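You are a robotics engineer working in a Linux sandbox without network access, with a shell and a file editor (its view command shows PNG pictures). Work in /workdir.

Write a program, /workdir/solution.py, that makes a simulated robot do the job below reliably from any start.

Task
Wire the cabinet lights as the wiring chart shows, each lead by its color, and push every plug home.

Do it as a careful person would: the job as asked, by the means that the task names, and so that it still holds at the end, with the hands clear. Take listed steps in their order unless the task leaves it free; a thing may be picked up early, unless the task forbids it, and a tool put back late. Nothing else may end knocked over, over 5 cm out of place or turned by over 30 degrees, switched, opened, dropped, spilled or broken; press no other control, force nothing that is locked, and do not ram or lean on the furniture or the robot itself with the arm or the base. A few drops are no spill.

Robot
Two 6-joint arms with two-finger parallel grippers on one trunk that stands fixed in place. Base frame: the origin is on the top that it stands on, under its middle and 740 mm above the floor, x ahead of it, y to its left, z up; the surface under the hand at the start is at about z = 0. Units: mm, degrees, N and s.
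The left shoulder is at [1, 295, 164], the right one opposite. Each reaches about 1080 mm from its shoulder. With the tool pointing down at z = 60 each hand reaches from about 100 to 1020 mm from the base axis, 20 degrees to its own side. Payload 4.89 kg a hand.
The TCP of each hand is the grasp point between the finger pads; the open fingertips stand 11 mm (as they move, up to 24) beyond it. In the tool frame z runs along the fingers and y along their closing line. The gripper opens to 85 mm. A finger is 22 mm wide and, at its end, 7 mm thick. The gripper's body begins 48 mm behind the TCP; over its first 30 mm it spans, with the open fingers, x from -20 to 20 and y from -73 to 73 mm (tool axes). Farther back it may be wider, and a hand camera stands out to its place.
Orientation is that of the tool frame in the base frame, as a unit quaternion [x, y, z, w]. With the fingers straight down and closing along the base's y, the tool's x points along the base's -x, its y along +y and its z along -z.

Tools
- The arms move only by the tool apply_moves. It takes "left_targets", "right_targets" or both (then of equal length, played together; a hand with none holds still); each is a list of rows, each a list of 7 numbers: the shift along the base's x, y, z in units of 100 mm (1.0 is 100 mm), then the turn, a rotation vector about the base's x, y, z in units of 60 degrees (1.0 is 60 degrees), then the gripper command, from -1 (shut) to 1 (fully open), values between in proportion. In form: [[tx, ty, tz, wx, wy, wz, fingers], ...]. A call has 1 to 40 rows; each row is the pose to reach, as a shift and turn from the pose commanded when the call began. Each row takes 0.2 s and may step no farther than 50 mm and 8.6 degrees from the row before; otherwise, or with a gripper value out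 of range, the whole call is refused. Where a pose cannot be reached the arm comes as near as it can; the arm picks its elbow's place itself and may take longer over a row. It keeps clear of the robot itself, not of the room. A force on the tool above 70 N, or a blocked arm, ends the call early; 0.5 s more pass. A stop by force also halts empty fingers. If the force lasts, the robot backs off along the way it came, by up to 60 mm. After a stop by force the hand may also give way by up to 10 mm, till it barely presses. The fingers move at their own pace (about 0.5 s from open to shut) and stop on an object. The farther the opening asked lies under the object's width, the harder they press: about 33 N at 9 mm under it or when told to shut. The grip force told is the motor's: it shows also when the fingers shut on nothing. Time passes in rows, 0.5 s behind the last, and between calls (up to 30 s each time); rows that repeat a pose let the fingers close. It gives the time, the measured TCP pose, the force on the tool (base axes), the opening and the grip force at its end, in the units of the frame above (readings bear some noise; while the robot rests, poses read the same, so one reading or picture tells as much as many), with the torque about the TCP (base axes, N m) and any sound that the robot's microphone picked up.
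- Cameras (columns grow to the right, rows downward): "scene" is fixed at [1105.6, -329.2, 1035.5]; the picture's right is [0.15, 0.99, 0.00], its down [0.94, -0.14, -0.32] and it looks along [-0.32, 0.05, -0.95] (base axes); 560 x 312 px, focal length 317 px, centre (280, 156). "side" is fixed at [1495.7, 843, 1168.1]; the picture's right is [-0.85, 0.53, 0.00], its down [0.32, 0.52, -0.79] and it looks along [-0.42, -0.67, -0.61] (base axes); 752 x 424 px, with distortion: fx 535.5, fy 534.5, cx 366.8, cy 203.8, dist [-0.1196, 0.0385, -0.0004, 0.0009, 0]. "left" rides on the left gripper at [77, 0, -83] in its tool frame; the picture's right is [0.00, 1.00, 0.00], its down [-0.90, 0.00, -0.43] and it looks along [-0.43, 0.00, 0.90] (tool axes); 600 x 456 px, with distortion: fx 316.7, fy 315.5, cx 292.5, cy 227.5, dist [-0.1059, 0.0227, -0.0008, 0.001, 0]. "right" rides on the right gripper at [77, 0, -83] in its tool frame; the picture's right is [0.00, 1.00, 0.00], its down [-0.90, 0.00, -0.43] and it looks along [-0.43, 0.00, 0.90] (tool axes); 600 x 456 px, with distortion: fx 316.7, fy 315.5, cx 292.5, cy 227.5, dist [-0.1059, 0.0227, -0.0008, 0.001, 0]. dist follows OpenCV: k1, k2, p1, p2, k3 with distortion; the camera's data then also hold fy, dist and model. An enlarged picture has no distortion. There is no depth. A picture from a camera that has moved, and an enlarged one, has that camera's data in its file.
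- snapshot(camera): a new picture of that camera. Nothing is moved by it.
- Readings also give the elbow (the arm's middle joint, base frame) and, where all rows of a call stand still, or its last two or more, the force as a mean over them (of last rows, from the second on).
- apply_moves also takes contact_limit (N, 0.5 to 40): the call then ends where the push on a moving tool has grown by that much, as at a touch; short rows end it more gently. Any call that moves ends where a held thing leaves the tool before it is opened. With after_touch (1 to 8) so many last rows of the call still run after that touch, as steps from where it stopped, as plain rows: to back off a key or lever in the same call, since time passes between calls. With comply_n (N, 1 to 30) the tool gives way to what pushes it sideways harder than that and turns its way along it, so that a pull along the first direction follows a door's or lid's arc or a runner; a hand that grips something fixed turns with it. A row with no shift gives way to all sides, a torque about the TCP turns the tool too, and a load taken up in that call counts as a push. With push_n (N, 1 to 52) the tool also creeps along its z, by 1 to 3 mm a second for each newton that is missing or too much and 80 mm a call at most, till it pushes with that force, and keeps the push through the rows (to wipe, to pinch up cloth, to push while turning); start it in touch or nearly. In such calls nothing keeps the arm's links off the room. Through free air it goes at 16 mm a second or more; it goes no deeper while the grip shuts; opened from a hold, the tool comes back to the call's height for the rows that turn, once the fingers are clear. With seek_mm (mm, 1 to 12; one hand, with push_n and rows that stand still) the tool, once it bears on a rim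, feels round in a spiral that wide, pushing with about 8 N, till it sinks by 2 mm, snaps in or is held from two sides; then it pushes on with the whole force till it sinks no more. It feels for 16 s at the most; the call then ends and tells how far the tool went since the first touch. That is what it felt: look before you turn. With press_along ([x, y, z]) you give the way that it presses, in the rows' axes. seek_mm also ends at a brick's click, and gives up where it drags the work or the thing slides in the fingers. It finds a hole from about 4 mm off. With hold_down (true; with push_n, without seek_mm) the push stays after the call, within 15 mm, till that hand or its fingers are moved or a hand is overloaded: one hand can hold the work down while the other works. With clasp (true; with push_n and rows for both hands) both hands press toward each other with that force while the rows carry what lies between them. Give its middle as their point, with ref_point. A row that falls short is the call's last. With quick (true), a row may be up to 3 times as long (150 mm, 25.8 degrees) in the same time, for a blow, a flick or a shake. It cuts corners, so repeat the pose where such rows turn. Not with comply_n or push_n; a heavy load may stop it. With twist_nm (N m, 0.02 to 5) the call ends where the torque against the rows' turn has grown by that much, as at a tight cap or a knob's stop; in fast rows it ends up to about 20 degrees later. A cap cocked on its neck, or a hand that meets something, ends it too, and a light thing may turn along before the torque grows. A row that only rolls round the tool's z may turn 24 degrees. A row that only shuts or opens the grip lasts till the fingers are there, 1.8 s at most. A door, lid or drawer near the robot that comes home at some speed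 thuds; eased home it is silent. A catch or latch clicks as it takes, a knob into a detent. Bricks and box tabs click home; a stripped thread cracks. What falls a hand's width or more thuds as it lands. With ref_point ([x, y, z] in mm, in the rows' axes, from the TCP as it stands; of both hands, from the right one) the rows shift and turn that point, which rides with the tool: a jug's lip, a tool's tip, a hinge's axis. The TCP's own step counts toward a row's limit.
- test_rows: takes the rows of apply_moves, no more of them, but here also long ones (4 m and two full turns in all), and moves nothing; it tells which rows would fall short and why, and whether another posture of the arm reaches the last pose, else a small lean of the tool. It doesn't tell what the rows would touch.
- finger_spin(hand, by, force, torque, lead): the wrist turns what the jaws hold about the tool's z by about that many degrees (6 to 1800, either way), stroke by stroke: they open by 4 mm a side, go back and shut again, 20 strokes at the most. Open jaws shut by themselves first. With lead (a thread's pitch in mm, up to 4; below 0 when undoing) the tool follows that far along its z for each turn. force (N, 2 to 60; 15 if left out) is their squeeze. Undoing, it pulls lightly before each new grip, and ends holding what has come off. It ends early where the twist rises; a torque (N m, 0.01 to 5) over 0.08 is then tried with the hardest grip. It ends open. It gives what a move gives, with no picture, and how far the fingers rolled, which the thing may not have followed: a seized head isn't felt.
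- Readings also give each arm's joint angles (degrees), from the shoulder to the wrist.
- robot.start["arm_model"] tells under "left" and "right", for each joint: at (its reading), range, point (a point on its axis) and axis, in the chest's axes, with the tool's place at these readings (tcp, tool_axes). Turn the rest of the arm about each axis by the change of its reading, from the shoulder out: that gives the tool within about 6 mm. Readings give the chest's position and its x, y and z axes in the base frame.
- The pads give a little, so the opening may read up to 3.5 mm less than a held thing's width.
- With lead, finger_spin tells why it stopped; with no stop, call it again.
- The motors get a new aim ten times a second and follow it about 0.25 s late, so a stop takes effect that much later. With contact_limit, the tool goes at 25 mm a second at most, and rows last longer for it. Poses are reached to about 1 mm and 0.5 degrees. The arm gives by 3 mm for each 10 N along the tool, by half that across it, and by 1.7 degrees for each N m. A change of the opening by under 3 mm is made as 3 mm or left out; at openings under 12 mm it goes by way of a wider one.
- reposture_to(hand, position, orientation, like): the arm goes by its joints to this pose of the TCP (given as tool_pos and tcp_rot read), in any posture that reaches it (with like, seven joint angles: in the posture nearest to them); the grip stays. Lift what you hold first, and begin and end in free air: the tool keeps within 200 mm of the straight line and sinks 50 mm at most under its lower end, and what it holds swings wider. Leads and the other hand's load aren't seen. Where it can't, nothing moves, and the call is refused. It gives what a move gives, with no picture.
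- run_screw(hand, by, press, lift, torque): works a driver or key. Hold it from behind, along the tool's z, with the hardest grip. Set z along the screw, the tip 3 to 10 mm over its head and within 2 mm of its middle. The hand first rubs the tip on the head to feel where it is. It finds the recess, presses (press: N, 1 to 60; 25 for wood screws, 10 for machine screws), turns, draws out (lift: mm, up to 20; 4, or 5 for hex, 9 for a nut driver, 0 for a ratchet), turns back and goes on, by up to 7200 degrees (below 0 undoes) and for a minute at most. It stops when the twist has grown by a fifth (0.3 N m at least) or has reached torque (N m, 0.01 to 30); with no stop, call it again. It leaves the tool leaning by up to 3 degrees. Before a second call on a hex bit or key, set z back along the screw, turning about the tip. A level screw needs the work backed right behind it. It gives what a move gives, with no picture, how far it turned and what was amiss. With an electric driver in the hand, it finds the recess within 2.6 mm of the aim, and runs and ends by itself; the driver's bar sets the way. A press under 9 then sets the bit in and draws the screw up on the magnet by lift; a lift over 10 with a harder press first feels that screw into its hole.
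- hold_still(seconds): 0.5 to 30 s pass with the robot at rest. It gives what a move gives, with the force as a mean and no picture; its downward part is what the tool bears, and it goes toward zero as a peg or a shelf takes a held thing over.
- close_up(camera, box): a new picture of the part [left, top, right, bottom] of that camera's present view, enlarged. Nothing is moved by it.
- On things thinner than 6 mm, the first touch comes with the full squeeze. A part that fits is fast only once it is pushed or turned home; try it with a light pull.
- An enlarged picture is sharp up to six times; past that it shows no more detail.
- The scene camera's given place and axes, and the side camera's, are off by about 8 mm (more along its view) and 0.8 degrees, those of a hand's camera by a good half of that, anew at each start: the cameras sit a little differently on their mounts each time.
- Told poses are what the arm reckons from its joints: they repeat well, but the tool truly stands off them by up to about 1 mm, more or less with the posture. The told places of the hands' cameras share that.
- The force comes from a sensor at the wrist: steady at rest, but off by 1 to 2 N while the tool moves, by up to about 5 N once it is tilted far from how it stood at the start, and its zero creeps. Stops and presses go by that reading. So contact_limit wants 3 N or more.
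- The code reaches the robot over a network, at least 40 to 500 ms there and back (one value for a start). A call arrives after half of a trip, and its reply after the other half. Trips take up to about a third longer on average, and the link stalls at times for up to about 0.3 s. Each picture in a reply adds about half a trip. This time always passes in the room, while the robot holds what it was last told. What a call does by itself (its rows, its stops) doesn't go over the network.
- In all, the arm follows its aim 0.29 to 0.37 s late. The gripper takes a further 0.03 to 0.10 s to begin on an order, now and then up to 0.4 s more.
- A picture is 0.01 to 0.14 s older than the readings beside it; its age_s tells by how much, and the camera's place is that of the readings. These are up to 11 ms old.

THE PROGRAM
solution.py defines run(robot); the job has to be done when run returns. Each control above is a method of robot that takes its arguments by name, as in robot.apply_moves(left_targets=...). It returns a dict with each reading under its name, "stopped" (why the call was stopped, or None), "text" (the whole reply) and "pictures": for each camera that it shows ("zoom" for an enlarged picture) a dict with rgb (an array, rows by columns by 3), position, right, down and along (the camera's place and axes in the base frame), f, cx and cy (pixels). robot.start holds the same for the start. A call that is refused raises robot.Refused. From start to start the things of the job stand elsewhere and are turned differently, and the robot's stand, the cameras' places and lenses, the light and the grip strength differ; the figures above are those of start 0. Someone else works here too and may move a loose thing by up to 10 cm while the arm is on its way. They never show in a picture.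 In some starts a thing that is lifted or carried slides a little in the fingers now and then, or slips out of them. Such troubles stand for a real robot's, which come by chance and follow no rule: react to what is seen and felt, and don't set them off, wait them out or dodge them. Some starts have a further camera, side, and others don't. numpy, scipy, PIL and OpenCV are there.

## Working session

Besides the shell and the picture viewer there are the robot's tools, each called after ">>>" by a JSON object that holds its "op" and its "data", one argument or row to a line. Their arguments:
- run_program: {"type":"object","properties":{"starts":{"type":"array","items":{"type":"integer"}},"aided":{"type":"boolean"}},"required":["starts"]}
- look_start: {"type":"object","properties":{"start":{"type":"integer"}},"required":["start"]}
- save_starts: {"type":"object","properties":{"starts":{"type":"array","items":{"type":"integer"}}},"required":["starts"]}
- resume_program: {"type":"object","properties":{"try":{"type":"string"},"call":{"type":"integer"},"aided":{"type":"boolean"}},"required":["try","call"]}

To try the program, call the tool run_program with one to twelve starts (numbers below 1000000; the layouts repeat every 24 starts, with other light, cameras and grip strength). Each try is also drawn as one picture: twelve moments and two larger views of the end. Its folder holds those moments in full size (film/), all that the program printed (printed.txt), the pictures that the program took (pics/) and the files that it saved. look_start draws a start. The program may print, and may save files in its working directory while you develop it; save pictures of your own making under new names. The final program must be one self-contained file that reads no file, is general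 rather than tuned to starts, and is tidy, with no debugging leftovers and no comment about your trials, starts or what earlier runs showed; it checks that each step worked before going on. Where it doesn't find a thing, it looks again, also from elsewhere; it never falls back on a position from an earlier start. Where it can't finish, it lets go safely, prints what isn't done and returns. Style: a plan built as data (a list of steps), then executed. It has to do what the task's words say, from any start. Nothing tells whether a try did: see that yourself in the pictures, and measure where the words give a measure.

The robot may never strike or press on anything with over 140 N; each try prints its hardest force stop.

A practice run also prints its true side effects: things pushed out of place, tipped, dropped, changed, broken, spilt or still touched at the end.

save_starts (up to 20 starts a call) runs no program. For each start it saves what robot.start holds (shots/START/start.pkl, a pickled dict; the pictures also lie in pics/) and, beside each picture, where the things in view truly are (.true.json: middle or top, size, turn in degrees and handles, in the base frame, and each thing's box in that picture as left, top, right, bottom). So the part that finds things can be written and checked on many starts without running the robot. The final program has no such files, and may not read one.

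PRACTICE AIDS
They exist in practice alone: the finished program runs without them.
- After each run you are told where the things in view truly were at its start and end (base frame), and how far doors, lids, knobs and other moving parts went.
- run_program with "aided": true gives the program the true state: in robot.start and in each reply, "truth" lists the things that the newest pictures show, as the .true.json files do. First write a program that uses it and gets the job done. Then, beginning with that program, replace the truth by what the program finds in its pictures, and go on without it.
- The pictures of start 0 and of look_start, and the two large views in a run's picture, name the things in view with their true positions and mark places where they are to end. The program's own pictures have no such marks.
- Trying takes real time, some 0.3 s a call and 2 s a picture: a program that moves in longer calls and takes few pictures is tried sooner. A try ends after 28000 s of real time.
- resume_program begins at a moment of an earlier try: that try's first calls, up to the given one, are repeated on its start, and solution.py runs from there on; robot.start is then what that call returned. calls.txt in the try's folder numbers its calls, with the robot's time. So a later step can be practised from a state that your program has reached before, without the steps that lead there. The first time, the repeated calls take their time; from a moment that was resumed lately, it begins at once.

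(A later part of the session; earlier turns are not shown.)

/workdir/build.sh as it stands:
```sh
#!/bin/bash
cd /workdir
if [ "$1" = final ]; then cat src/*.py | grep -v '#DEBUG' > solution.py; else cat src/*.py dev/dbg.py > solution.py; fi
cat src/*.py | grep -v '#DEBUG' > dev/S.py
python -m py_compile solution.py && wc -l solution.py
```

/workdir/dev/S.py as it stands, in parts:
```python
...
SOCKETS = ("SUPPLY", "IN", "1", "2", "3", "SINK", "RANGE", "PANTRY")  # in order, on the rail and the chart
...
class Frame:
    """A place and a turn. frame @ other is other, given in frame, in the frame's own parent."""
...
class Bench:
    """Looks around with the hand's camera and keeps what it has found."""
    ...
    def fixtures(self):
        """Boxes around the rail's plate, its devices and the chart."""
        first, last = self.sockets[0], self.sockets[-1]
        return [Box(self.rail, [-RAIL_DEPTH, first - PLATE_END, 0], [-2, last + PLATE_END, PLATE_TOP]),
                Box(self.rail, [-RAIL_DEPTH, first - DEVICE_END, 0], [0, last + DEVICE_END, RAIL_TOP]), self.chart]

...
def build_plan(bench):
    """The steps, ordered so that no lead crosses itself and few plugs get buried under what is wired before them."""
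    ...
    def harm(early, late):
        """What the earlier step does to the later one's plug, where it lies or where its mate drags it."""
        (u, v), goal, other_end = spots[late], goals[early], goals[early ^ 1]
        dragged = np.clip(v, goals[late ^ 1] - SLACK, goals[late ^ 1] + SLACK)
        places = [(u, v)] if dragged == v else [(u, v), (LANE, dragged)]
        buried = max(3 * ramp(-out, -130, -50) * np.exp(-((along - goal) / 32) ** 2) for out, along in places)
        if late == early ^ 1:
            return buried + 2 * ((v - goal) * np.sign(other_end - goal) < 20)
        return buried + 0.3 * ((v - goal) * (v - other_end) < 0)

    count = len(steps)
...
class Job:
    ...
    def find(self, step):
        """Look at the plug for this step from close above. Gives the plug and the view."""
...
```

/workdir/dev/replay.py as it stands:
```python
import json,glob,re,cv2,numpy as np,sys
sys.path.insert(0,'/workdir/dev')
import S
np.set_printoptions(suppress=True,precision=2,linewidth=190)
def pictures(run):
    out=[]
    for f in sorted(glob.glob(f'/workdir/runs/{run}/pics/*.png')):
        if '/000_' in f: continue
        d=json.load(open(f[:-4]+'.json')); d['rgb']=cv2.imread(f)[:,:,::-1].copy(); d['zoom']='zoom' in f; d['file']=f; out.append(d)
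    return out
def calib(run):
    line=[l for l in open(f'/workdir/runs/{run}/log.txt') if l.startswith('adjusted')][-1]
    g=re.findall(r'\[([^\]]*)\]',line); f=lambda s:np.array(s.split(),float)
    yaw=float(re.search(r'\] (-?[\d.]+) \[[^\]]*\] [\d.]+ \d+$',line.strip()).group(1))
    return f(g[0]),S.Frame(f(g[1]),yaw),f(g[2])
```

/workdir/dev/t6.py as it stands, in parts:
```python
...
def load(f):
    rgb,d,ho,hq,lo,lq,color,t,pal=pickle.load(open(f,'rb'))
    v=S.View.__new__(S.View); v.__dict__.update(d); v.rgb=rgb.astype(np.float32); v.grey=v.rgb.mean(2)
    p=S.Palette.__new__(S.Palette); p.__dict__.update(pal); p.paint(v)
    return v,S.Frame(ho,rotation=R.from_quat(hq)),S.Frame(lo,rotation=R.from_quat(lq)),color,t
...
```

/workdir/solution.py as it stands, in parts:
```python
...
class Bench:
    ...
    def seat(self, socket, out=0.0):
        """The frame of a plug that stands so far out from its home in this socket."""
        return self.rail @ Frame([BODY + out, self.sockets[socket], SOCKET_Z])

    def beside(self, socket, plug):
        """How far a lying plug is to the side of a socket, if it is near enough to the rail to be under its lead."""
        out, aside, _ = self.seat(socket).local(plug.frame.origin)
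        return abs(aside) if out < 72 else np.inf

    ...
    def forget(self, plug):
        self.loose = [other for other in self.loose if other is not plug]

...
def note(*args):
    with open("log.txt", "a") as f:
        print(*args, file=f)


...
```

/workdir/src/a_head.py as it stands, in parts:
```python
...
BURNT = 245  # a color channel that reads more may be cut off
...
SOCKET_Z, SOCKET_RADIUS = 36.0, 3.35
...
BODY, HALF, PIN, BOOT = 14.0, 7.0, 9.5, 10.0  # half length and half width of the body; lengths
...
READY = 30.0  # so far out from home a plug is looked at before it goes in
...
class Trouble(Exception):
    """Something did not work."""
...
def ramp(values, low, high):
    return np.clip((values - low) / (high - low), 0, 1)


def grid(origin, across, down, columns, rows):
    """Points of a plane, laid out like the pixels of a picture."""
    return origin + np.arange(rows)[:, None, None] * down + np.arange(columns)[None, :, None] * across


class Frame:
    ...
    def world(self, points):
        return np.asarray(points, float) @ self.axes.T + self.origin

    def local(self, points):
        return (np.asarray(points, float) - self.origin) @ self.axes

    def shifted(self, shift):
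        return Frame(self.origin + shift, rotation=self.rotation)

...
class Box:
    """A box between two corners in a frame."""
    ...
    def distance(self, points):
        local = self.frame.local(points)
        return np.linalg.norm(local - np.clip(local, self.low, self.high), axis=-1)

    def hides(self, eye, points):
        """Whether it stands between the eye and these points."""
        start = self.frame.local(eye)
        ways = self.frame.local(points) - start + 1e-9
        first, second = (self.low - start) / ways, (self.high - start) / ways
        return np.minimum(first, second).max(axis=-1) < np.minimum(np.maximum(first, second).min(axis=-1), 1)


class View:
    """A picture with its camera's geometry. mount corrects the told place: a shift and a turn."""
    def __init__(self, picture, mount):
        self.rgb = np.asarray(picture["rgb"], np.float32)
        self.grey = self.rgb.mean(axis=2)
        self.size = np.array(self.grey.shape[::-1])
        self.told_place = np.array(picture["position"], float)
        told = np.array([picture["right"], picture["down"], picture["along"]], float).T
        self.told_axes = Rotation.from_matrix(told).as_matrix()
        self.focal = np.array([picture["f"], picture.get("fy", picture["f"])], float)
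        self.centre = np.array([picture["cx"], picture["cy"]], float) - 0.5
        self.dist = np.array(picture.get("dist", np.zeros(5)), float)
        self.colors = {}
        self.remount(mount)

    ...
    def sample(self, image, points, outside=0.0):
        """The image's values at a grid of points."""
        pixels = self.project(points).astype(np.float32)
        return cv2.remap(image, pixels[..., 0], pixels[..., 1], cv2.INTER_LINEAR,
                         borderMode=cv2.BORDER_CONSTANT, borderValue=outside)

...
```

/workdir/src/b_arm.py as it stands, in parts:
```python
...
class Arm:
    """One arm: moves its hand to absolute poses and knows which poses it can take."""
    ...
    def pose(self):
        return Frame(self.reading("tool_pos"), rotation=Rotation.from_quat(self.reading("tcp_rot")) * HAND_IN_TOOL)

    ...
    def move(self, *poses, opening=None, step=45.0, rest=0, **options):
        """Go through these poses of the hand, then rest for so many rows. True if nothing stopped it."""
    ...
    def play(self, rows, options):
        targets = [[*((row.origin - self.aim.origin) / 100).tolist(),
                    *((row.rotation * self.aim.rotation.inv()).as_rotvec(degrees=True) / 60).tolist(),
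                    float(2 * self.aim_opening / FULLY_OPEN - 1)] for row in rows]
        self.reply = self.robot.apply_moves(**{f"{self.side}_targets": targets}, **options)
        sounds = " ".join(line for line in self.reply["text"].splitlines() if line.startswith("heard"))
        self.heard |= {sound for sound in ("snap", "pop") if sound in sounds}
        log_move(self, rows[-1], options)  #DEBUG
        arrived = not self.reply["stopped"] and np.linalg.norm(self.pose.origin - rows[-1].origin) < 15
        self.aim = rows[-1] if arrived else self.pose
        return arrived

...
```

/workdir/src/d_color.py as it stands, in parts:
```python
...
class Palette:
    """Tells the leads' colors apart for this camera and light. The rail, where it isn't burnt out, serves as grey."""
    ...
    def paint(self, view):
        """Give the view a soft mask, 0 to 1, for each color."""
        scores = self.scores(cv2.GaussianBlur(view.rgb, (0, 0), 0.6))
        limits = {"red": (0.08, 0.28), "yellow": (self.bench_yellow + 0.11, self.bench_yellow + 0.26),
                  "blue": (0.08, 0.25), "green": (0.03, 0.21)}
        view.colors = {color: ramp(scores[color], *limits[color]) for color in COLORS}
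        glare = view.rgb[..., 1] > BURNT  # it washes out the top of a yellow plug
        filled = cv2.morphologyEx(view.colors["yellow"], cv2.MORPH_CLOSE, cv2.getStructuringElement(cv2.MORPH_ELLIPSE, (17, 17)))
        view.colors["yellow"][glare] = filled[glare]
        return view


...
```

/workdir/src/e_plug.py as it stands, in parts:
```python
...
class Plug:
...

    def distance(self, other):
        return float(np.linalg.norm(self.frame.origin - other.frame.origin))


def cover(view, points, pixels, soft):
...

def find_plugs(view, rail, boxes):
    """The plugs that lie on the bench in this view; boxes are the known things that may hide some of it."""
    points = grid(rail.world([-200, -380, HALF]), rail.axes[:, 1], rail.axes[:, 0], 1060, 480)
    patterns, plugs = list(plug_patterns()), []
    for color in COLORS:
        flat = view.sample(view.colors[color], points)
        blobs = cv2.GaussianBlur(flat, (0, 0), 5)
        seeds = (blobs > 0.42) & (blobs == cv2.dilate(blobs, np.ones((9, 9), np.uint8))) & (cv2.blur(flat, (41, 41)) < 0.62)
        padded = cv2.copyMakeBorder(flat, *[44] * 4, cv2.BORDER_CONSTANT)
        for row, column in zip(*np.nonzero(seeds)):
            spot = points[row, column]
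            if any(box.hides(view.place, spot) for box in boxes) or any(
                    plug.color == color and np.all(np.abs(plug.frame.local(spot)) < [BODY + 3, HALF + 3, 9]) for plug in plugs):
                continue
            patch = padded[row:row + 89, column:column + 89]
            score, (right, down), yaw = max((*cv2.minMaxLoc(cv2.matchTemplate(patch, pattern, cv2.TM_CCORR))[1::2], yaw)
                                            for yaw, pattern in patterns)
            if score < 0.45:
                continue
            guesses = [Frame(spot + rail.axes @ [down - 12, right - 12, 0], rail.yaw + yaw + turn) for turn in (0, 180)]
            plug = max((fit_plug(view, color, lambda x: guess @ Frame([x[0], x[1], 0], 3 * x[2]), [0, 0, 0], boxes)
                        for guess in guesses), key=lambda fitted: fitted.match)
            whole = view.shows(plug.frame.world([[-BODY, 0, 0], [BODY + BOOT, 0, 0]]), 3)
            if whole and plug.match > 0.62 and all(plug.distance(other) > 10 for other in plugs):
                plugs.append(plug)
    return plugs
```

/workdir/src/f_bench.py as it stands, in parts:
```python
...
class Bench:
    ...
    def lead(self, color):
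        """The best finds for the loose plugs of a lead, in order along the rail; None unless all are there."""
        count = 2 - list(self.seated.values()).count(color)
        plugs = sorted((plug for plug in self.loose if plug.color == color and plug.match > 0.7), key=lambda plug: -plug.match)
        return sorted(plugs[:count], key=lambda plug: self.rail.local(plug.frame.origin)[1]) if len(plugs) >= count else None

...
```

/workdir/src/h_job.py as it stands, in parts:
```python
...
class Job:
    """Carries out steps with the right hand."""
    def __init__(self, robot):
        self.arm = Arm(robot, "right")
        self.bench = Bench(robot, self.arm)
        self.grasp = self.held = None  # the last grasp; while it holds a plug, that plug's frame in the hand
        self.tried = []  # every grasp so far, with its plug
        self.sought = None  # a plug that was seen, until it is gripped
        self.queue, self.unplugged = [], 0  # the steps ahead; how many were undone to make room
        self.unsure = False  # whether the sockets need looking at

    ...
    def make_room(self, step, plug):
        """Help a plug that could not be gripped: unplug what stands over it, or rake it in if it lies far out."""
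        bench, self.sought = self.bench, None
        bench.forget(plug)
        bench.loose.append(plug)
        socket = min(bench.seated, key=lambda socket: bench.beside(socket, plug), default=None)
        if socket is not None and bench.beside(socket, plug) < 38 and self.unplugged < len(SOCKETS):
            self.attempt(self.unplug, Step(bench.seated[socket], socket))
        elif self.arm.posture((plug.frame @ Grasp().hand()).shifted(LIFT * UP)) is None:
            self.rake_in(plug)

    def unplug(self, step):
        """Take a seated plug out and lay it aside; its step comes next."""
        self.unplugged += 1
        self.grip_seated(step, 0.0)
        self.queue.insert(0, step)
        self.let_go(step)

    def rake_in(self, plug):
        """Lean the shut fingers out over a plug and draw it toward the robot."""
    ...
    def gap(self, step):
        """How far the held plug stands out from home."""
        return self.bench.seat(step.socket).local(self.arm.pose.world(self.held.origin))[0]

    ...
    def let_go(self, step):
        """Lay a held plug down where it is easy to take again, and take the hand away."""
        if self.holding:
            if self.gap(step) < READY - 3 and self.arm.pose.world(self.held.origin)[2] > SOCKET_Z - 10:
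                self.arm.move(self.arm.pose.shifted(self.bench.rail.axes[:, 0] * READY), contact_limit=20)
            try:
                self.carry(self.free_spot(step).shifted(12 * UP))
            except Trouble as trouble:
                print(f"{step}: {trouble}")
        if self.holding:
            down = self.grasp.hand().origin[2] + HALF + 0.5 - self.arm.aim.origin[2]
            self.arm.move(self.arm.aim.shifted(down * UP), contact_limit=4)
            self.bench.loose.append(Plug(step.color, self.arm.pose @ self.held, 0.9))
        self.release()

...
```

View /workdir/dev/t.png

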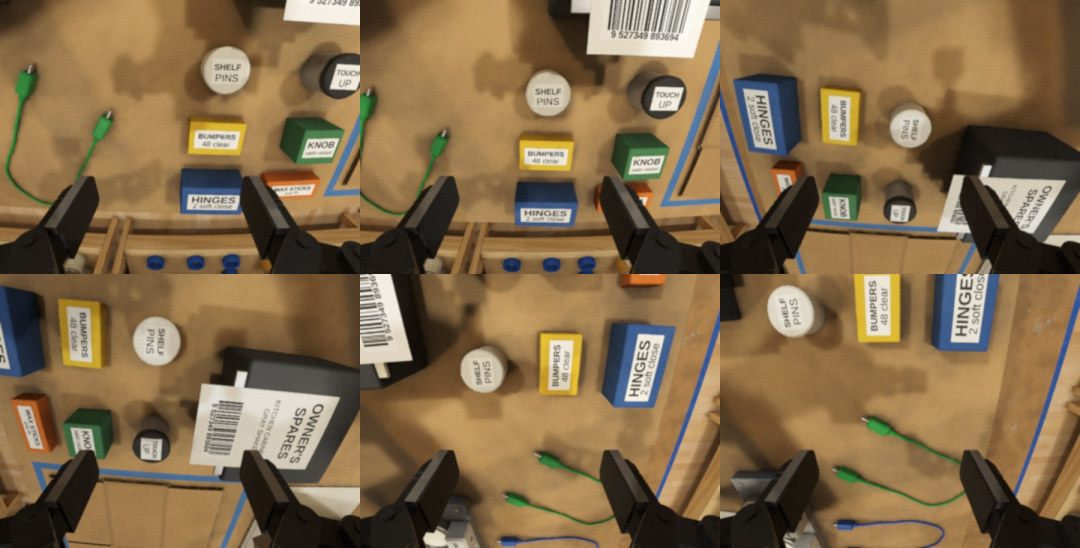

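```bash
cd /workdir && python - <<'E'
import re
p='src/d_color.py'; s=open(p).read()
s=s.replace('''        """Give the view a soft mask, 0 to 1, for each color."""
        scores = self.scores(cv2.GaussianBlur(view.rgb, (0, 0), 0.6))
''','''        """Give the view a soft mask, 0 to 1, for each color and one for what is white."""
        smooth = cv2.GaussianBlur(view.rgb, (0, 0), 0.6)
        scores, balanced = self.scores(smooth), np.where(smooth > BURNT, 255, smooth * self.gain)
        view.white = ramp(balanced.min(axis=2) - 0.7 * balanced.max(axis=2), 8, 20)
''')
open(p,'w').write(s)
p='src/a_head.py'; s=open(p).read()
s=s.replace("        self.colors = {}\n","        self.colors, self.white = {}, None\n")
open(p,'w').write(s)
p='src/e_plug.py'; s=open(p).read()
s=s.replace('''def find_plugs(view, rail, boxes):''','''def bulk_beside(view, plug, boxes):
    """How much of the strip on either side of a find is white or of its own color, as at the rim of a labelled box."""
    bulk, shares = np.maximum(view.white, view.colors[plug.color]), []
    for side in (1, -1):
        strip = plug.frame.world(grid([-BODY, side * (HALF + 4), 0], [1, 0, 0], [0, side, 0], int(2 * BODY), 14))
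        known = np.any([box.hides(view.place, strip) | (box.distance(strip) < 8) for box in boxes], axis=0)
        shares.append(np.mean(view.sample(bulk, strip) * ~known))
    return max(shares)


def find_plugs(view, rail, boxes):''')
open(p,'w').write(s)
E
./build.sh; cat > dev/t17.py <<'E'
import sys,glob,pickle
sys.path.insert(0,'/workdir/dev')
from replay import *
from multiprocessing import Pool
def one(run):
    mount,rail,sockets=calib(run)
    P=[p for p in pictures(run) if not p['zoom']]
    class B: pass
    b=S.Bench(None,None); b.rail=rail; b.sockets=sockets; b.chart=S.Box(rail,[-300,-200,0],[-290,200,10])
    pal=S.Palette(S.View(P[0],mount),rail); out=[]
    for p in P[6:][:22]:
        v=pal.paint(S.View(p,mount))
        for f in S.find_plugs(v,rail,b.fixtures()):
            u,w,_=rail.local(f.frame.origin)
            out.append((run,p['file'][-13:-10],f.color,round(u),round(w),round(f.match,2),round(float(S.bulk_beside(v,f,b.fixtures())),2)))
    return out
if __name__=='__main__':
    runs=[d.split('/')[-1] for n in sys.argv[1:] for d in sorted(glob.glob(f'/workdir/runs/{n}*'))]
    with Pool(4) as pool: R=sum(pool.map(one,runs),[])
    pickle.dump(R,open('/workdir/dev/t17.pkl','wb'))
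    F=[r for r in R if r[4]>570]; T=[r for r in R if r[4]<=570]
    print(len(T),len(F))
    print('false',np.percentile([r[-1] for r in F],[0,1,5,25,50,100]),sorted(F,key=lambda r:r[-1])[:14])
    print('true',np.percentile([r[-1] for r in T],[50,90,99,99.9,100]),sorted(T,key=lambda r:-r[-1])[:20])
E
nproc; time python dev/t17.py 020 021 022 023 024
```

```text
1299 solution.py
2
Still running in the background as job /tmp/bash_jobs.1000/74b7a7d29d57 (pid 6584).
```

```bash
cat /tmp/bash_jobs.1000/74b7a7d29d57/stdout /tmp/bash_jobs.1000/74b7a7d29d57/stderr
```

```text
1299 solution.py
2
1808 223
false [0.   0.04 0.19 0.91 0.95 1.  ] [('021_start217', '115', 'blue', 216, 691, 0.63, 0.0), ('021_start223', '124', 'yellow', 132, 586, 0.85, 0.02), ('021_start221', '128', 'yellow', 128, 634, 0.8, 0.03), ('020_start89', '116', 'blue', 220, 663, 0.65, 0.06), ('021_start220', '143', 'yellow', 147, 585, 0.74, 0.11), ('022_start236', '115', 'blue', 221, 580, 0.74, 0.12), ('020_start19', '026', 'blue', 223, 582, 0.78, 0.14), ('024_start223', '043', 'blue', 218, 579, 0.63, 0.14), ('021_start217', '024', 'blue', 222, 581, 0.75, 0.15), ('022_start235', '104', 'blue', 238, 598, 0.71, 0.16), ('021_start225', '101', 'blue', 225, 581, 0.72, 0.17), ('020_start19', '124', 'blue', 251, 600, 0.63, 0.19), ('023_start239', '151', 'blue', 207, 582, 0.66, 0.2), ('021_start217', '115', 'blue', 202, 583, 0.66, 0.21)]
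true [0.   0.14 0.54 0.89 0.93] [('023_start263', '097', 'yellow', 18, -3, 0.77, 0.93), ('023_start287', '021', 'blue', 34, -268, 0.62, 0.9), ('023_start239', '087', 'yellow', 19, 3, 0.72, 0.89), ('023_start263', '094', 'yellow', 18, -3, 0.87, 0.75), ('023_start239', '164', 'blue', 22, 86, 0.79, 0.74), ('022_start239', '106', 'yellow', 19, -10, 0.76, 0.71), ('022_start239', '086', 'yellow', 19, -5, 0.69, 0.67), ('022_start239', '110', 'yellow', 19, -6, 0.69, 0.66), ('023_start239', '022', 'blue', 29, -266, 0.63, 0.66), ('023_start239', '089', 'yellow', 19, 2, 0.91, 0.66), ('023_start287', '106', 'yellow', 24, 5, 0.72, 0.66), ('022_start239', '110', 'blue', 28, -267, 0.63, 0.65), ('022_start239', '022', 'blue', 29, -266, 0.63, 0.64), ('023_start263', '097', 'yellow', 14, -21, 0.72, 0.64), ('022_start235', '023', 'blue', 36, -268, 0.63, 0.62), ('022_start239', '086', 'blue', 28, -266, 0.63, 0.62), ('022_start239', '103', 'yellow', 24, 9, 0.71, 0.61), ('022_start239', '106', 'yellow', 18, -36, 0.75, 0.57), ('023_start263', '094', 'yellow', 13, -24, 0.8, 0.54), ('021_start219', '022', 'blue', 34, -267, 0.63, 0.5)]

real	11m12.046s
user	21m35.043s
sys	0m23.695s
```

```bash
cd /workdir && python - <<'E'
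import pickle,cv2,numpy as np,glob
R=pickle.load(open('dev/t17.pkl','rb'))
F=sorted([r for r in R if r[4]>570 and r[-1]<0.6 and r[5]>0.69],key=lambda r:-r[5])
for r in F: print(r)
ims=[cv2.imread(f'runs/{r}/pics/{n}_right.png') for r,n in (('020_start19','026'),('021_start217','024'))]
cv2.imwrite('dev/t.png',np.hstack(ims))
E
```

```text
('021_start223', '124', 'yellow', 132, 586, 0.85, 0.02)
('021_start219', '100', 'yellow', 149, 590, 0.8, 0.25)
('021_start221', '128', 'yellow', 128, 634, 0.8, 0.03)
('020_start19', '026', 'blue', 223, 582, 0.78, 0.14)
('020_start51', '106', 'yellow', 146, 587, 0.78, 0.3)
('021_start217', '024', 'blue', 222, 581, 0.75, 0.15)
('021_start220', '143', 'yellow', 147, 585, 0.74, 0.11)
('022_start236', '115', 'blue', 221, 580, 0.74, 0.12)
('021_start222', '117', 'yellow', 144, 584, 0.72, 0.47)
('021_start225', '101', 'blue', 225, 581, 0.72, 0.17)
('022_start235', '104', 'blue', 238, 598, 0.71, 0.16)
```

View /workdir/dev/t.png

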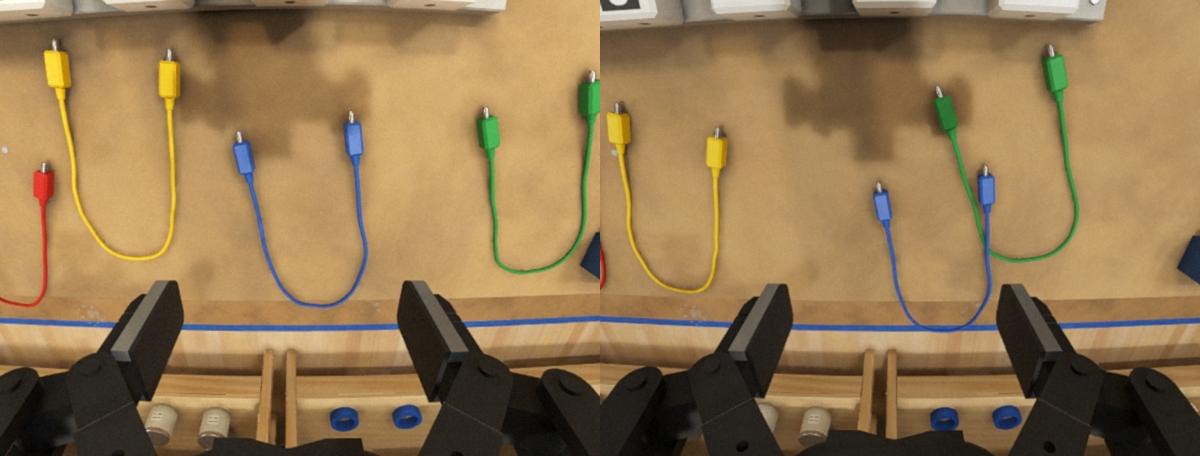

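```bash
cd /workdir && python - <<'E'
p='src/e_plug.py'; s=open(p).read()
a=s.index('def bulk_beside'); b=s.index('def find_plugs')
s=s[:a]+'''def white_beside(view, plug, boxes):
    """How white it is on either side of a find. The colored rim of a box has the box's label there, a plug has bench."""
    shares = []
    for side in (1, -1):
        strip = plug.frame.world(grid([-BODY, side * (HALF + 2), 0], [1, 0, 0], [0, side, 0], int(2 * BODY), 18))
        known = np.any([box.hides(view.place, strip) | (box.distance(strip) < 8) for box in boxes], axis=0)
        shares.append(np.mean(view.sample(view.white, strip, outside=0.5) * ~known))
    return max(shares)


'''+s[b:]
open(p,'w').write(s)
E
./build.sh; sed -i 's/bulk_beside/white_beside/; s/Pool(4)/Pool(2)/' dev/t17.py; time python dev/t17.py 024 020_start19 021_start217 020_start51 020_start89 021_start223 023_start239 020_start138 020_start72
```

```text
1299 solution.py
442 101
false [0.03 0.03 0.23 0.59 0.76 1.  ] [('024_start223', '043', 'blue', 218, 579, 0.63, 0.03), ('021_start217', '115', 'blue', 202, 583, 0.66, 0.03), ('020_start89', '116', 'blue', 220, 663, 0.65, 0.05), ('020_start19', '124', 'blue', 251, 600, 0.63, 0.1), ('021_start217', '129', 'blue', 253, 601, 0.66, 0.1), ('021_start217', '115', 'blue', 216, 691, 0.63, 0.23), ('020_start51', '021', 'yellow', 132, 586, 0.62, 0.3), ('020_start51', '137', 'yellow', 126, 592, 0.66, 0.3), ('020_start51', '106', 'yellow', 146, 587, 0.78, 0.33), ('023_start239', '176', 'blue', 231, 590, 0.64, 0.36), ('020_start89', '116', 'yellow', 131, 587, 0.64, 0.38), ('023_start239', '151', 'yellow', 131, 587, 0.63, 0.39), ('023_start239', '151', 'blue', 207, 582, 0.66, 0.42), ('020_start72', '119', 'yellow', 127, 594, 0.65, 0.44)]
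true [0.   0.09 0.5  0.6  0.68] [('023_start239', '022', 'blue', 29, -266, 0.63, 0.68), ('020_start19', '026', 'green', 56, 505, 0.95, 0.5), ('020_start19', '110', 'green', 55, 504, 0.96, 0.5), ('020_start89', '053', 'blue', 33, -267, 0.62, 0.5), ('020_start138', '100', 'green', 102, 483, 0.95, 0.5), ('024_start223', '021', 'green', 77, 398, 0.93, 0.49), ('020_start19', '024', 'blue', 33, -267, 0.62, 0.47), ('020_start138', '024', 'red', 94, -135, 0.91, 0.45), ('020_start138', '069', 'blue', 120, 164, 0.92, 0.45), ('020_start19', '092', 'green', 89, 414, 0.95, 0.42), ('020_start138', '022', 'blue', 32, -268, 0.64, 0.38), ('020_start138', '084', 'green', 126, 390, 0.95, 0.33), ('021_start217', '019', 'yellow', 77, -15, 0.87, 0.27), ('023_start239', '107', 'red', 14, -178, 0.77, 0.24), ('024_start219', '022', 'green', 100, 415, 0.95, 0.23), ('023_start239', '054', 'red', 14, -32, 0.79, 0.22), ('021_start217', '024', 'yellow', 77, -15, 0.9, 0.2), ('023_start239', '164', 'blue', 22, 86, 0.79, 0.19), ('023_start239', '104', 'yellow', 67, 62, 0.89, 0.16), ('024_start219', '031', 'blue', 130, 299, 0.89, 0.15)]
real	3m0.886s
user	5m28.754s
sys	0m5.288s
```

```bash
cd /workdir && ls shots | wc -l && cat > dev/t18.py <<'E'
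import sys,glob,pickle
sys.path.insert(0,'/workdir/dev')
from replay import *
rows=[]
for d in sorted(glob.glob('/workdir/runs/02[0-2]_*')+glob.glob('/workdir/runs/014_*')):
    run=d.split('/')[-1]
    mount,rail,sockets=calib(run)
    fs=sorted(f for f in glob.glob(d+'/pics/*_right.png') if '/000_' not in f)
    def load(f):
        x=json.load(open(f[:-4]+'.json')); x['rgb']=cv2.imread(f)[:,:,::-1].copy(); return x
    pal=S.Palette(S.View(load(fs[0]),mount),rail); w=[];r=[]
    for f in fs[6:11]:
        v=pal.paint(S.View(load(f),mount))
        pts=S.grid(rail.world([30,-200,0]),rail.axes[:,1]*2,rail.axes[:,0]*2,380,60)
        m=v.sample(v.white,pts,-1); rgb=v.sample(v.rgb,pts,0)
        ok=(m>=0)&(rgb.max(axis=2)>100)
        bal=np.where(rgb>245,255,rgb*pal.gain)[ok]
        w.append(np.mean(m[ok]>0.3)); r.append(np.percentile(bal.min(axis=1)/bal.max(axis=1),[50,90]))
    rows.append((round(max(w),3),run,np.max(r,axis=0).round(2),pal.gain.round(2)))
for r in sorted(rows,key=lambda r:-r[0])[:8]: print(r)
print(np.percentile([r[2][1] for r in rows],[0,50,100]))
E
python dev/t18.py
```

```text
104
(np.float64(0.025), '021_start218', array([0.58, 0.61]), array([0.95, 1.  , 1.12], dtype=float32))
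(np.float64(0.019), '014_start45', array([0.59, 0.61]), array([0.94, 1.  , 1.1 ], dtype=float32))
(np.float64(0.018), '020_start89', array([0.6 , 0.62]), array([0.9 , 1.  , 1.15], dtype=float32))
(np.float64(0.016), '022_start232', array([0.58, 0.6 ]), array([0.9 , 1.  , 1.13], dtype=float32))
(np.float64(0.016), '022_start237', array([0.58, 0.6 ]), array([0.96, 1.  , 1.11], dtype=float32))
(np.float64(0.016), '022_start239', array([0.59, 0.62]), array([0.95, 1.  , 1.12], dtype=float32))
(np.float64(0.015), '021_start223', array([0.57, 0.6 ]), array([0.96, 1.  , 1.11], dtype=float32))
(np.float64(0.015), '022_start238', array([0.59, 0.62]), array([0.96, 1.  , 1.1 ], dtype=float32))
[0.58 0.6  0.63]
```

```bash
cd /workdir && python - <<'E'
p='src/e_plug.py'; s=open(p).read()
s=s.replace('''            if whole and plug.match > 0.62 and all(plug.distance(other) > 10 for other in plugs):
''','''            new = all(plug.distance(other) > 10 for other in plugs)
            if whole and new and plug.match > 0.69 and white_beside(view, plug, boxes) < 0.28:
''')
open(p,'w').write(s)
p='src/d_color.py'; s=open(p).read()
s=s.replace("0.7 * balanced.max","0.74 * balanced.max")
open(p,'w').write(s)
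p='src/f_bench.py'; s=open(p).read()
s=s.replace("if plug.color == color and plug.match > 0.7), key","if plug.color == color), key")
open(p,'w').write(s)
E
./build.sh; cat > dev/t19.py <<'E'
import sys,glob,re,pickle
sys.path.insert(0,'/workdir/dev')
from replay import *
def benches():
    for d in sorted(glob.glob('/workdir/runs/02[12]_*')):
        run=d.split('/')[-1]
        mount,rail,sockets=calib(run)
        b=S.Bench(None,None); b.rail=rail; b.sockets=sockets
        b.wiring={'red':[0,1],'yellow':[2,6],'blue':[3,5],'green':[4,7]}
        for l in open(d+'/log.txt'):
            if l.startswith('====='): break
            if l.startswith('  plugs:'):
                for c,u,v,y,m in re.findall(r'([rybg])\[\s*(-?\d+)\.\s+(-?\d+)\.\]/(-?\d+) m([\d.]+)',l):
                    p=S.Plug({k[0]:k for k in S.COLORS}[c],S.Frame(rail.world([float(u),float(v),7]),float(y)),float(m))
                    if p.match>0.75 and float(v)<570: b.loose=[p]+[o for o in b.loose if o.distance(p)>20]
        yield int(run.split('start')[1])%24,b
if __name__=='__main__':
    for k,b in benches():
        print(k,' '.join('%s(%d,%d)'%(p.color[0],*b.rail.local(p.frame.origin)[:2]) for c in S.COLORS for p in b.lead(c)),'|',' '.join(s.color[0]+S.SOCKETS[s.socket][:2] for s in S.build_plan(b)))
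E
python dev/t19.py | tee dev/plans_old.txt
```

```text
1300 solution.py
0 r(23,-153) r(65,-67) y(63,40) y(90,132) b(106,207) b(133,300) g(64,436) g(32,526) | rIN rSU yRA y1 b2 bSI g3 gPA
1 r(84,-165) r(106,-70) y(76,-15) y(101,77) b(155,229) b(139,327) g(70,284) g(35,374) | y1 rIN rSU b2 bSI yRA g3 gPA
2 r(126,-149) r(105,-56) y(112,59) y(58,140) b(124,216) b(164,303) g(118,368) g(87,458) | rIN rSU yRA y1 b2 bSI g3 gPA
3 r(49,-192) r(99,-109) y(70,21) y(78,119) b(169,214) b(129,302) g(100,415) g(118,509) | yRA y1 rIN rSU b2 bSI g3 gPA
4 r(77,-115) r(69,-18) y(90,61) y(74,156) b(179,152) b(204,249) g(62,365) g(24,455) | rSU rIN yRA y1 b2 bSI g3 gPA
5 r(24,-170) r(61,-81) y(95,48) y(45,130) b(114,159) b(119,256) g(97,373) g(58,460) | rIN rSU yRA y1 b2 bSI g3 gPA
6 r(47,-181) r(21,-89) y(82,6) y(45,95) b(171,206) b(157,301) g(47,451) g(5,536) | y1 rIN rSU b2 bSI yRA g3 gPA
7 r(21,-176) r(62,-89) y(20,35) y(70,117) b(51,180) b(52,277) g(78,399) g(130,480) | rIN rSU yRA y1 b2 bSI g3 gPA
8 r(68,-108) r(108,-20) y(41,37) y(41,135) b(124,175) b(75,257) g(24,442) g(71,526) | rSU rIN yRA y1 b2 bSI g3 gPA
9 r(118,-130) r(113,-34) y(25,6) y(40,102) b(124,195) b(114,291) g(-58,459) g(-38,554) | rSU rIN yRA y1 b2 bSI g3 gPA
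10 r(89,-157) r(66,-63) y(31,-15) y(47,79) b(93,187) b(142,269) g(38,362) g(25,457) | yRA y1 rIN rSU b2 bSI g3 gPA
11 r(26,-107) r(24,-11) y(111,30) y(77,121) b(91,238) b(60,328) g(132,340) g(124,435) | rSU rIN y1 b2 yRA bSI g3 gPA
12 r(25,-186) r(76,-104) y(21,15) y(47,109) b(132,200) b(148,295) g(104,442) g(119,538) | yRA y1 rIN rSU b2 bSI g3 gPA
13 r(130,-35) r(140,60) y(57,24) y(41,120) b(96,238) b(65,330) g(65,380) g(50,475) | rSU rIN y1 b2 yRA bSI g3 gPA
14 r(49,-98) r(78,-6) y(51,57) y(33,152) b(148,172) b(175,264) g(49,359) g(98,441) | rSU rIN yRA y1 b2 bSI g3 gPA
15 r(27,-203) r(24,-108) y(30,0) y(71,86) b(82,154) b(106,247) g(-67,418) g(-96,510) | y1 rIN rSU b2 bSI yRA g3 gPA
16 r(39,-178) r(44,-82) y(111,-16) y(81,73) b(40,203) b(81,290) g(-22,462) g(-74,544) | y1 rIN rSU b2 bSI yRA g3 gPA
17 r(137,-22) r(111,69) y(94,26) y(160,118) b(41,198) b(93,278) g(11,452) g(0,547) | rSU rIN y1 b2 bSI yRA g3 gPA
18 r(93,-135) r(118,-41) y(42,-17) y(46,78) b(119,164) b(116,261) g(127,390) g(103,483) | yRA y1 rSU rIN b2 bSI g3 gPA
19 r(100,-88) r(135,1) y(34,47) y(48,141) b(113,199) b(97,295) g(90,414) g(56,503) | rSU rIN yRA y1 b2 bSI g3 gPA
20 r(101,-113) r(116,-16) y(94,29) y(112,125) b(163,195) b(169,291) g(183,343) g(174,439) | rSU rIN yRA y1 b2 bSI g3 gPA
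21 r(84,-134) r(53,-44) y(130,-78) y(120,16) b(21,234) b(46,327) g(190,362) g(179,457) | rIN y1 rSU b2 bSI yRA g3 gPA
22 r(49,-138) r(68,-44) y(79,16) y(139,92) b(53,240) b(26,333) g(-36,436) g(-20,531) | rSU rIN y1 b2 bSI yRA g3 gPA
23 r(40,-215) r(49,-119) y(61,30) y(24,119) b(67,199) b(79,289) g(58,446) g(118,521) | y1 rIN rSU b2 yRA bSI g3 gPA
```

```bash
cd /workdir && python - <<'E'
p='src/h_job.py'; s=open(p).read()
s=s.replace('''        return buried + 0.3 * ((v - goal) * (v - other_end) < 0)
''','''        swept = goal < v < spots[early][1] and goal < bench.sockets[5]  # its cord may be drawn along, under the dimmer
        return buried + 0.3 * ((v - goal) * (v - other_end) < 0) + SW * swept
''')
open(p,'w').write(s)
E
for w in 0.3 0.5 0.8; do ./build.sh >/dev/null; sed -i "s/SW \*/$w */" dev/S.py; echo "w=$w"; python dev/t19.py | diff - dev/plans_old.txt | grep '^<' ; done
```

```text
w=0.3
< 6 r(47,-181) r(21,-89) y(82,6) y(45,95) b(171,206) b(157,301) g(47,451) g(5,536) | yRA y1 rIN rSU b2 bSI g3 gPA
< 13 r(130,-35) r(140,60) y(57,24) y(41,120) b(96,238) b(65,330) g(65,380) g(50,475) | y1 rSU rIN b2 yRA bSI g3 gPA
< 15 r(27,-203) r(24,-108) y(30,0) y(71,86) b(82,154) b(106,247) g(-67,418) g(-96,510) | yRA y1 rIN rSU b2 bSI g3 gPA
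< 17 r(137,-22) r(111,69) y(94,26) y(160,118) b(41,198) b(93,278) g(11,452) g(0,547) | y1 rSU rIN b2 bSI yRA g3 gPA
< 23 r(40,-215) r(49,-119) y(61,30) y(24,119) b(67,199) b(79,289) g(58,446) g(118,521) | yRA y1 rIN rSU b2 bSI g3 gPA
w=0.5
< 1 r(84,-165) r(106,-70) y(76,-15) y(101,77) b(155,229) b(139,327) g(70,284) g(35,374) | yRA y1 rIN rSU b2 bSI g3 gPA
< 6 r(47,-181) r(21,-89) y(82,6) y(45,95) b(171,206) b(157,301) g(47,451) g(5,536) | yRA y1 rIN rSU b2 bSI g3 gPA
< 13 r(130,-35) r(140,60) y(57,24) y(41,120) b(96,238) b(65,330) g(65,380) g(50,475) | y1 rSU rIN b2 yRA bSI g3 gPA
< 15 r(27,-203) r(24,-108) y(30,0) y(71,86) b(82,154) b(106,247) g(-67,418) g(-96,510) | yRA y1 rIN rSU b2 bSI g3 gPA
< 17 r(137,-22) r(111,69) y(94,26) y(160,118) b(41,198) b(93,278) g(11,452) g(0,547) | y1 rSU rIN b2 bSI yRA g3 gPA
< 23 r(40,-215) r(49,-119) y(61,30) y(24,119) b(67,199) b(79,289) g(58,446) g(118,521) | yRA y1 rIN rSU b2 bSI g3 gPA
w=0.8
< 1 r(84,-165) r(106,-70) y(76,-15) y(101,77) b(155,229) b(139,327) g(70,284) g(35,374) | yRA y1 rIN rSU b2 bSI g3 gPA
< 6 r(47,-181) r(21,-89) y(82,6) y(45,95) b(171,206) b(157,301) g(47,451) g(5,536) | yRA y1 rIN rSU b2 bSI g3 gPA
< 13 r(130,-35) r(140,60) y(57,24) y(41,120) b(96,238) b(65,330) g(65,380) g(50,475) | y1 rSU rIN b2 yRA bSI g3 gPA
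< 15 r(27,-203) r(24,-108) y(30,0) y(71,86) b(82,154) b(106,247) g(-67,418) g(-96,510) | yRA y1 rIN rSU b2 bSI g3 gPA
< 17 r(137,-22) r(111,69) y(94,26) y(160,118) b(41,198) b(93,278) g(11,452) g(0,547) | y1 rSU rIN b2 bSI yRA g3 gPA
< 23 r(40,-215) r(49,-119) y(61,30) y(24,119) b(67,199) b(79,289) g(58,446) g(118,521) | yRA y1 rIN rSU b2 bSI g3 gPA
```

```bash
cd /workdir && python - <<'E'
p='src/h_job.py'; s=open(p).read()
s=s.replace('''        swept = goal < v < spots[early][1] and goal < bench.sockets[5]  # its cord may be drawn along, under the dimmer
        return buried + 0.3 * ((v - goal) * (v - other_end) < 0) + SW * swept
''','''        spanned, swept = (v - goal) * (v - other_end) < 0, goal < v < spots[early][1]
        return buried + 0.3 * spanned + 0.4 * swept
''')
open(p,'w').write(s)
E
./build.sh; python dev/t19.py | diff - dev/plans_old.txt | grep '^<'
```

```text
1301 solution.py
< 1 r(84,-165) r(106,-70) y(76,-15) y(101,77) b(155,229) b(139,327) g(70,284) g(35,374) | yRA y1 rIN rSU b2 bSI g3 gPA
< 6 r(47,-181) r(21,-89) y(82,6) y(45,95) b(171,206) b(157,301) g(47,451) g(5,536) | yRA y1 rIN rSU b2 bSI g3 gPA
< 13 r(130,-35) r(140,60) y(57,24) y(41,120) b(96,238) b(65,330) g(65,380) g(50,475) | y1 rSU rIN b2 yRA bSI g3 gPA
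< 15 r(27,-203) r(24,-108) y(30,0) y(71,86) b(82,154) b(106,247) g(-67,418) g(-96,510) | yRA y1 rIN rSU b2 bSI g3 gPA
< 17 r(137,-22) r(111,69) y(94,26) y(160,118) b(41,198) b(93,278) g(11,452) g(0,547) | y1 rSU rIN b2 bSI yRA g3 gPA
< 23 r(40,-215) r(49,-119) y(61,30) y(24,119) b(67,199) b(79,289) g(58,446) g(118,521) | yRA y1 rIN rSU b2 bSI g3 gPA
```

```bash
cd /workdir && python - <<'E'
p='src/h_job.py'; s=open(p).read()
s=s.replace('''        self.queue, self.unplugged = [], 0  # the steps ahead; how many were undone to make room
''','''        self.queue, self.unplugged = [], []  # the steps ahead; the sockets that were emptied to make room
''')
s=s.replace("bench.beside(socket, plug) < 38 and self.unplugged < len(SOCKETS):","bench.beside(socket, plug) < 38 and self.unplugged.count(socket) < 2:")
s=s.replace("        self.unplugged += 1\n","        self.unplugged.append(step.socket)\n")
s=s.replace('''            bench.forget(plug)
        raise Trouble("the plug isn't found")
''','''            bench.forget(plug)
        covers = [socket for socket in bench.seated if socket not in self.unplugged]
        if self.sought is None and covers:  # it may have been drawn under the plug that was seated last
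            self.sought = Plug(step.color, bench.seat(covers[-1]), 0.0)
        raise Trouble("the plug isn't found")
''')
s=s.replace('''        """Lay a held plug down where it is easy to take again, and take the hand away."""
        if self.holding:
            if self.gap(step) < READY - 3 and self.arm.pose.world(self.held.origin)[2] > SOCKET_Z - 10:
                self.arm.move(self.arm.pose.shifted(self.bench.rail.axes[:, 0] * READY), contact_limit=20)
            try:
''','''        """Draw a held plug off its socket, lay it down where it is easy to take again, and take the hand away."""
        if self.holding and self.bench.seat(step.socket).distance(self.arm.pose @ self.held) < READY - 3:
            self.arm.move(self.arm.pose.shifted(self.bench.rail.axes[:, 0] * READY), contact_limit=20)
            if not self.holding or self.gap(step) < PIN:
                self.bench.seated[step.socket], self.unsure, self.held = step.color, True, None
        if self.holding:
            try:
''')
open(p,'w').write(s)
p='src/a_head.py'; s=open(p).read()
s=s.replace('''    def shifted(self, shift):''','''    def distance(self, other):
        return float(np.linalg.norm(self.origin - other.origin))

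    def shifted(self, shift):''')
open(p,'w').write(s)
p='src/e_plug.py'; s=open(p).read()
s=s.replace("        return float(np.linalg.norm(self.frame.origin - other.frame.origin))","        return self.frame.distance(other.frame)")
open(p,'w').write(s)
p='src/b_arm.py'; s=open(p).read()
s=s.replace("np.linalg.norm(self.pose.origin - rows[-1].origin) < 15","self.pose.distance(rows[-1]) < 15")
open(p,'w').write(s)
E
./build.sh; cat >> solution.py <<'E'

_choose, _posture, RAKED = choose_grasp, Arm.posture, []


def choose_grasp(plug, cords, bench, tried):
    u = bench.rail.local(plug.frame.origin)[0]
    if u > 95 and abs(plug.frame.yaw) > 35 and len(RAKED) < 4:
        RAKED.append(1)
        note("FAULT out of reach", bench.rail.local(plug.frame.origin), plug.frame.yaw)
        raise Trouble("there is no way to grip the plug")
    return _choose(plug, cords, bench, tried)


def make_room(self, step, plug):
    self.sought = None
    self.rake_in(plug)


Job.make_room = make_room
E
```

```text
1309 solution.py
```

>>> {"op": "run_program", "data": {
  "starts": [47,46],
  "aided": true
}}

```text
start 47: the program ran to its end; ended at 422 s after 191 calls; force stops 0; side effects: none; picture: runs/025_start47/film.png
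truly, at the start (base frame, mm): red light lead middle [947.0, -653.0, 3.0]; red plug middle [833.0, -691.0, 7.0], turned 85.0 degrees; red plug middle [842.0, -595.0, 7.0], turned 85.0 degrees; yellow light lead middle [935.0, -359.0, 4.0]; yellow plug middle [852.0, -446.0, 7.0], turned 113.0 degrees; yellow plug middle [815.0, -358.0, 7.0], turned 113.0 degrees; blue light lead middle [969.0, -262.0, 4.0]; blue plug middle [857.0, -277.0, 7.0], turned 71.0 degrees; blue plug middle [869.0, -188.0, 7.0], turned 72.0 degrees; green light lead middle [964.0, -61.0, 3.0]; green plug middle [848.0, -30.0, 7.0], turned 51.0 degrees; green plug middle [908.0, 45.0, 7.0], turned 51.0 degrees; wiring chart middle [567.0, -496.0, 133.0], turned 90.0 degrees; contents label middle [760.0, 195.0, 75.0], turned 90.0 degrees; label feeder middle [734.0, 195.0, 38.0], turned 90.0 degrees; shelf pin tub middle [855.0, 135.0, 17.0], turned 90.0 degrees
truly, at the end (base frame, mm): red light lead middle [913.0, -578.0, 18.0]; red plug middle [805.0, -630.0, 36.0], turned 90.0 degrees; red plug middle [804.0, -532.0, 36.0], turned 90.0 degrees; yellow light lead middle [892.0, -364.0, 17.0]; yellow plug middle [805.0, -494.0, 36.0], turned 90.0 degrees; yellow plug middle [804.0, -235.0, 36.0], turned 90.0 degrees; blue light lead middle [911.0, -393.0, 17.0]; blue plug middle [804.0, -456.0, 36.0], turned 90.0 degrees; blue plug middle [804.0, -330.0, 36.0], turned 90.0 degrees; green light lead middle [888.0, -281.0, 22.0]; green plug middle [804.0, -417.0, 36.0], turned 91.0 degrees; green plug middle [804.0, -140.0, 36.0], turned 90.0 degrees; shelf pin tub middle [855.0, 135.0, 17.0], turned 90.0 degrees; bumper box middle [930.0, 135.0, 10.0], turned 88.0 degrees; wiring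 chart middle [585.0, -482.0, 133.0], turned 88.0 degrees; hinge box middle [1005.0, 135.0, 20.0], turned 88.0 degrees
Plan: yellow lead into RANGE; yellow lead into 1; red lead into IN; red lead into SUPPLY; blue lead into 2; blue lead into SINK; green lead into 3; green lead into PANTRY
green lead into PANTRY: there is no way to grip the plug
green lead into PANTRY: there is no way to grip the plug
green lead into PANTRY: there is no way to grip the plug
green lead into PANTRY: there is no way to grip the plug
green lead into PANTRY: the plug has to be gripped anew, in a better place
green lead into PANTRY: the plug has to be gripped anew, in a better place
green lead into PANTRY: the plug has to be gripped anew, in a better place
green lead into PANTRY: the plug has to be gripped anew, in a better place
All plugs are home.
time 421.4 calls 191

start 46: the program ran to its end; ended at 294 s after 130 calls; force stops 0; side effects: none; picture: runs/025_start46/film.png
truly, at the start (base frame, mm): red light lead middle [807.0, -640.0, 3.0]; red plug middle [690.0, -663.0, 7.0], turned 79.0 degrees; red plug middle [709.0, -569.0, 7.0], turned 77.0 degrees; yellow light lead middle [838.0, -537.0, 3.0]; yellow plug middle [720.0, -509.0, 7.0], turned 53.0 degrees; yellow plug middle [780.0, -433.0, 7.0], turned 52.0 degrees; blue light lead middle [785.0, -210.0, 3.0]; blue plug middle [692.0, -286.0, 7.0], turned 105.0 degrees; blue plug middle [667.0, -193.0, 7.0], turned 105.0 degrees; green light lead middle [720.0, -62.0, 3.0]; green plug middle [604.0, -90.0, 7.0], turned 80.0 degrees; green plug middle [620.0, 4.0, 7.0], turned 80.0 degrees; contents label middle [610.0, 145.0, 75.0], turned 90.0 degrees; label feeder middle [584.0, 145.0,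 38.0], turned 90.0 degrees; wiring chart middle [419.0, -426.0, 133.0], turned 96.0 degrees; shelf pin tub middle [705.0, 85.0, 17.0], turned 90.0 degrees
truly, at the end (base frame, mm): red light lead middle [762.0, -632.0, 19.0]; red plug middle [654.0, -680.0, 36.0], turned 90.0 degrees; red plug middle [654.0, -582.0, 36.0], turned 90.0 degrees; yellow light lead middle [743.0, -415.0, 21.0]; yellow plug middle [654.0, -544.0, 36.0], turned 90.0 degrees; yellow plug middle [654.0, -285.0, 36.0], turned 90.0 degrees; blue light lead middle [761.0, -441.0, 17.0]; blue plug middle [654.0, -506.0, 36.0], turned 90.0 degrees; blue plug middle [654.0, -380.0, 36.0], turned 90.0 degrees; green light lead middle [738.0, -330.0, 25.0]; green plug middle [654.0, -468.0, 36.0], turned 90.0 degrees; green plug middle [654.0, -190.0, 36.0], turned 90.0 degrees; wiring chart middle [419.0, -426.0, 133.0], turned 96.0 degrees; shelf pin tub middle [705.0, 85.0, 17.0], turned 90.0 degrees; bumper box middle [780.0, 85.0, 10.0], turned 88.0 degrees; hinge box middle [855.0, 85.0, 20.0], turned 88.0 degrees
Plan: red lead into SUPPLY; red lead into IN; yellow lead into 1; blue lead into 2; blue lead into SINK; yellow lead into RANGE; green lead into 3; green lead into PANTRY
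yellow lead into RANGE: there is no way to grip the plug
All plugs are home.
time 293.4 calls 130
```

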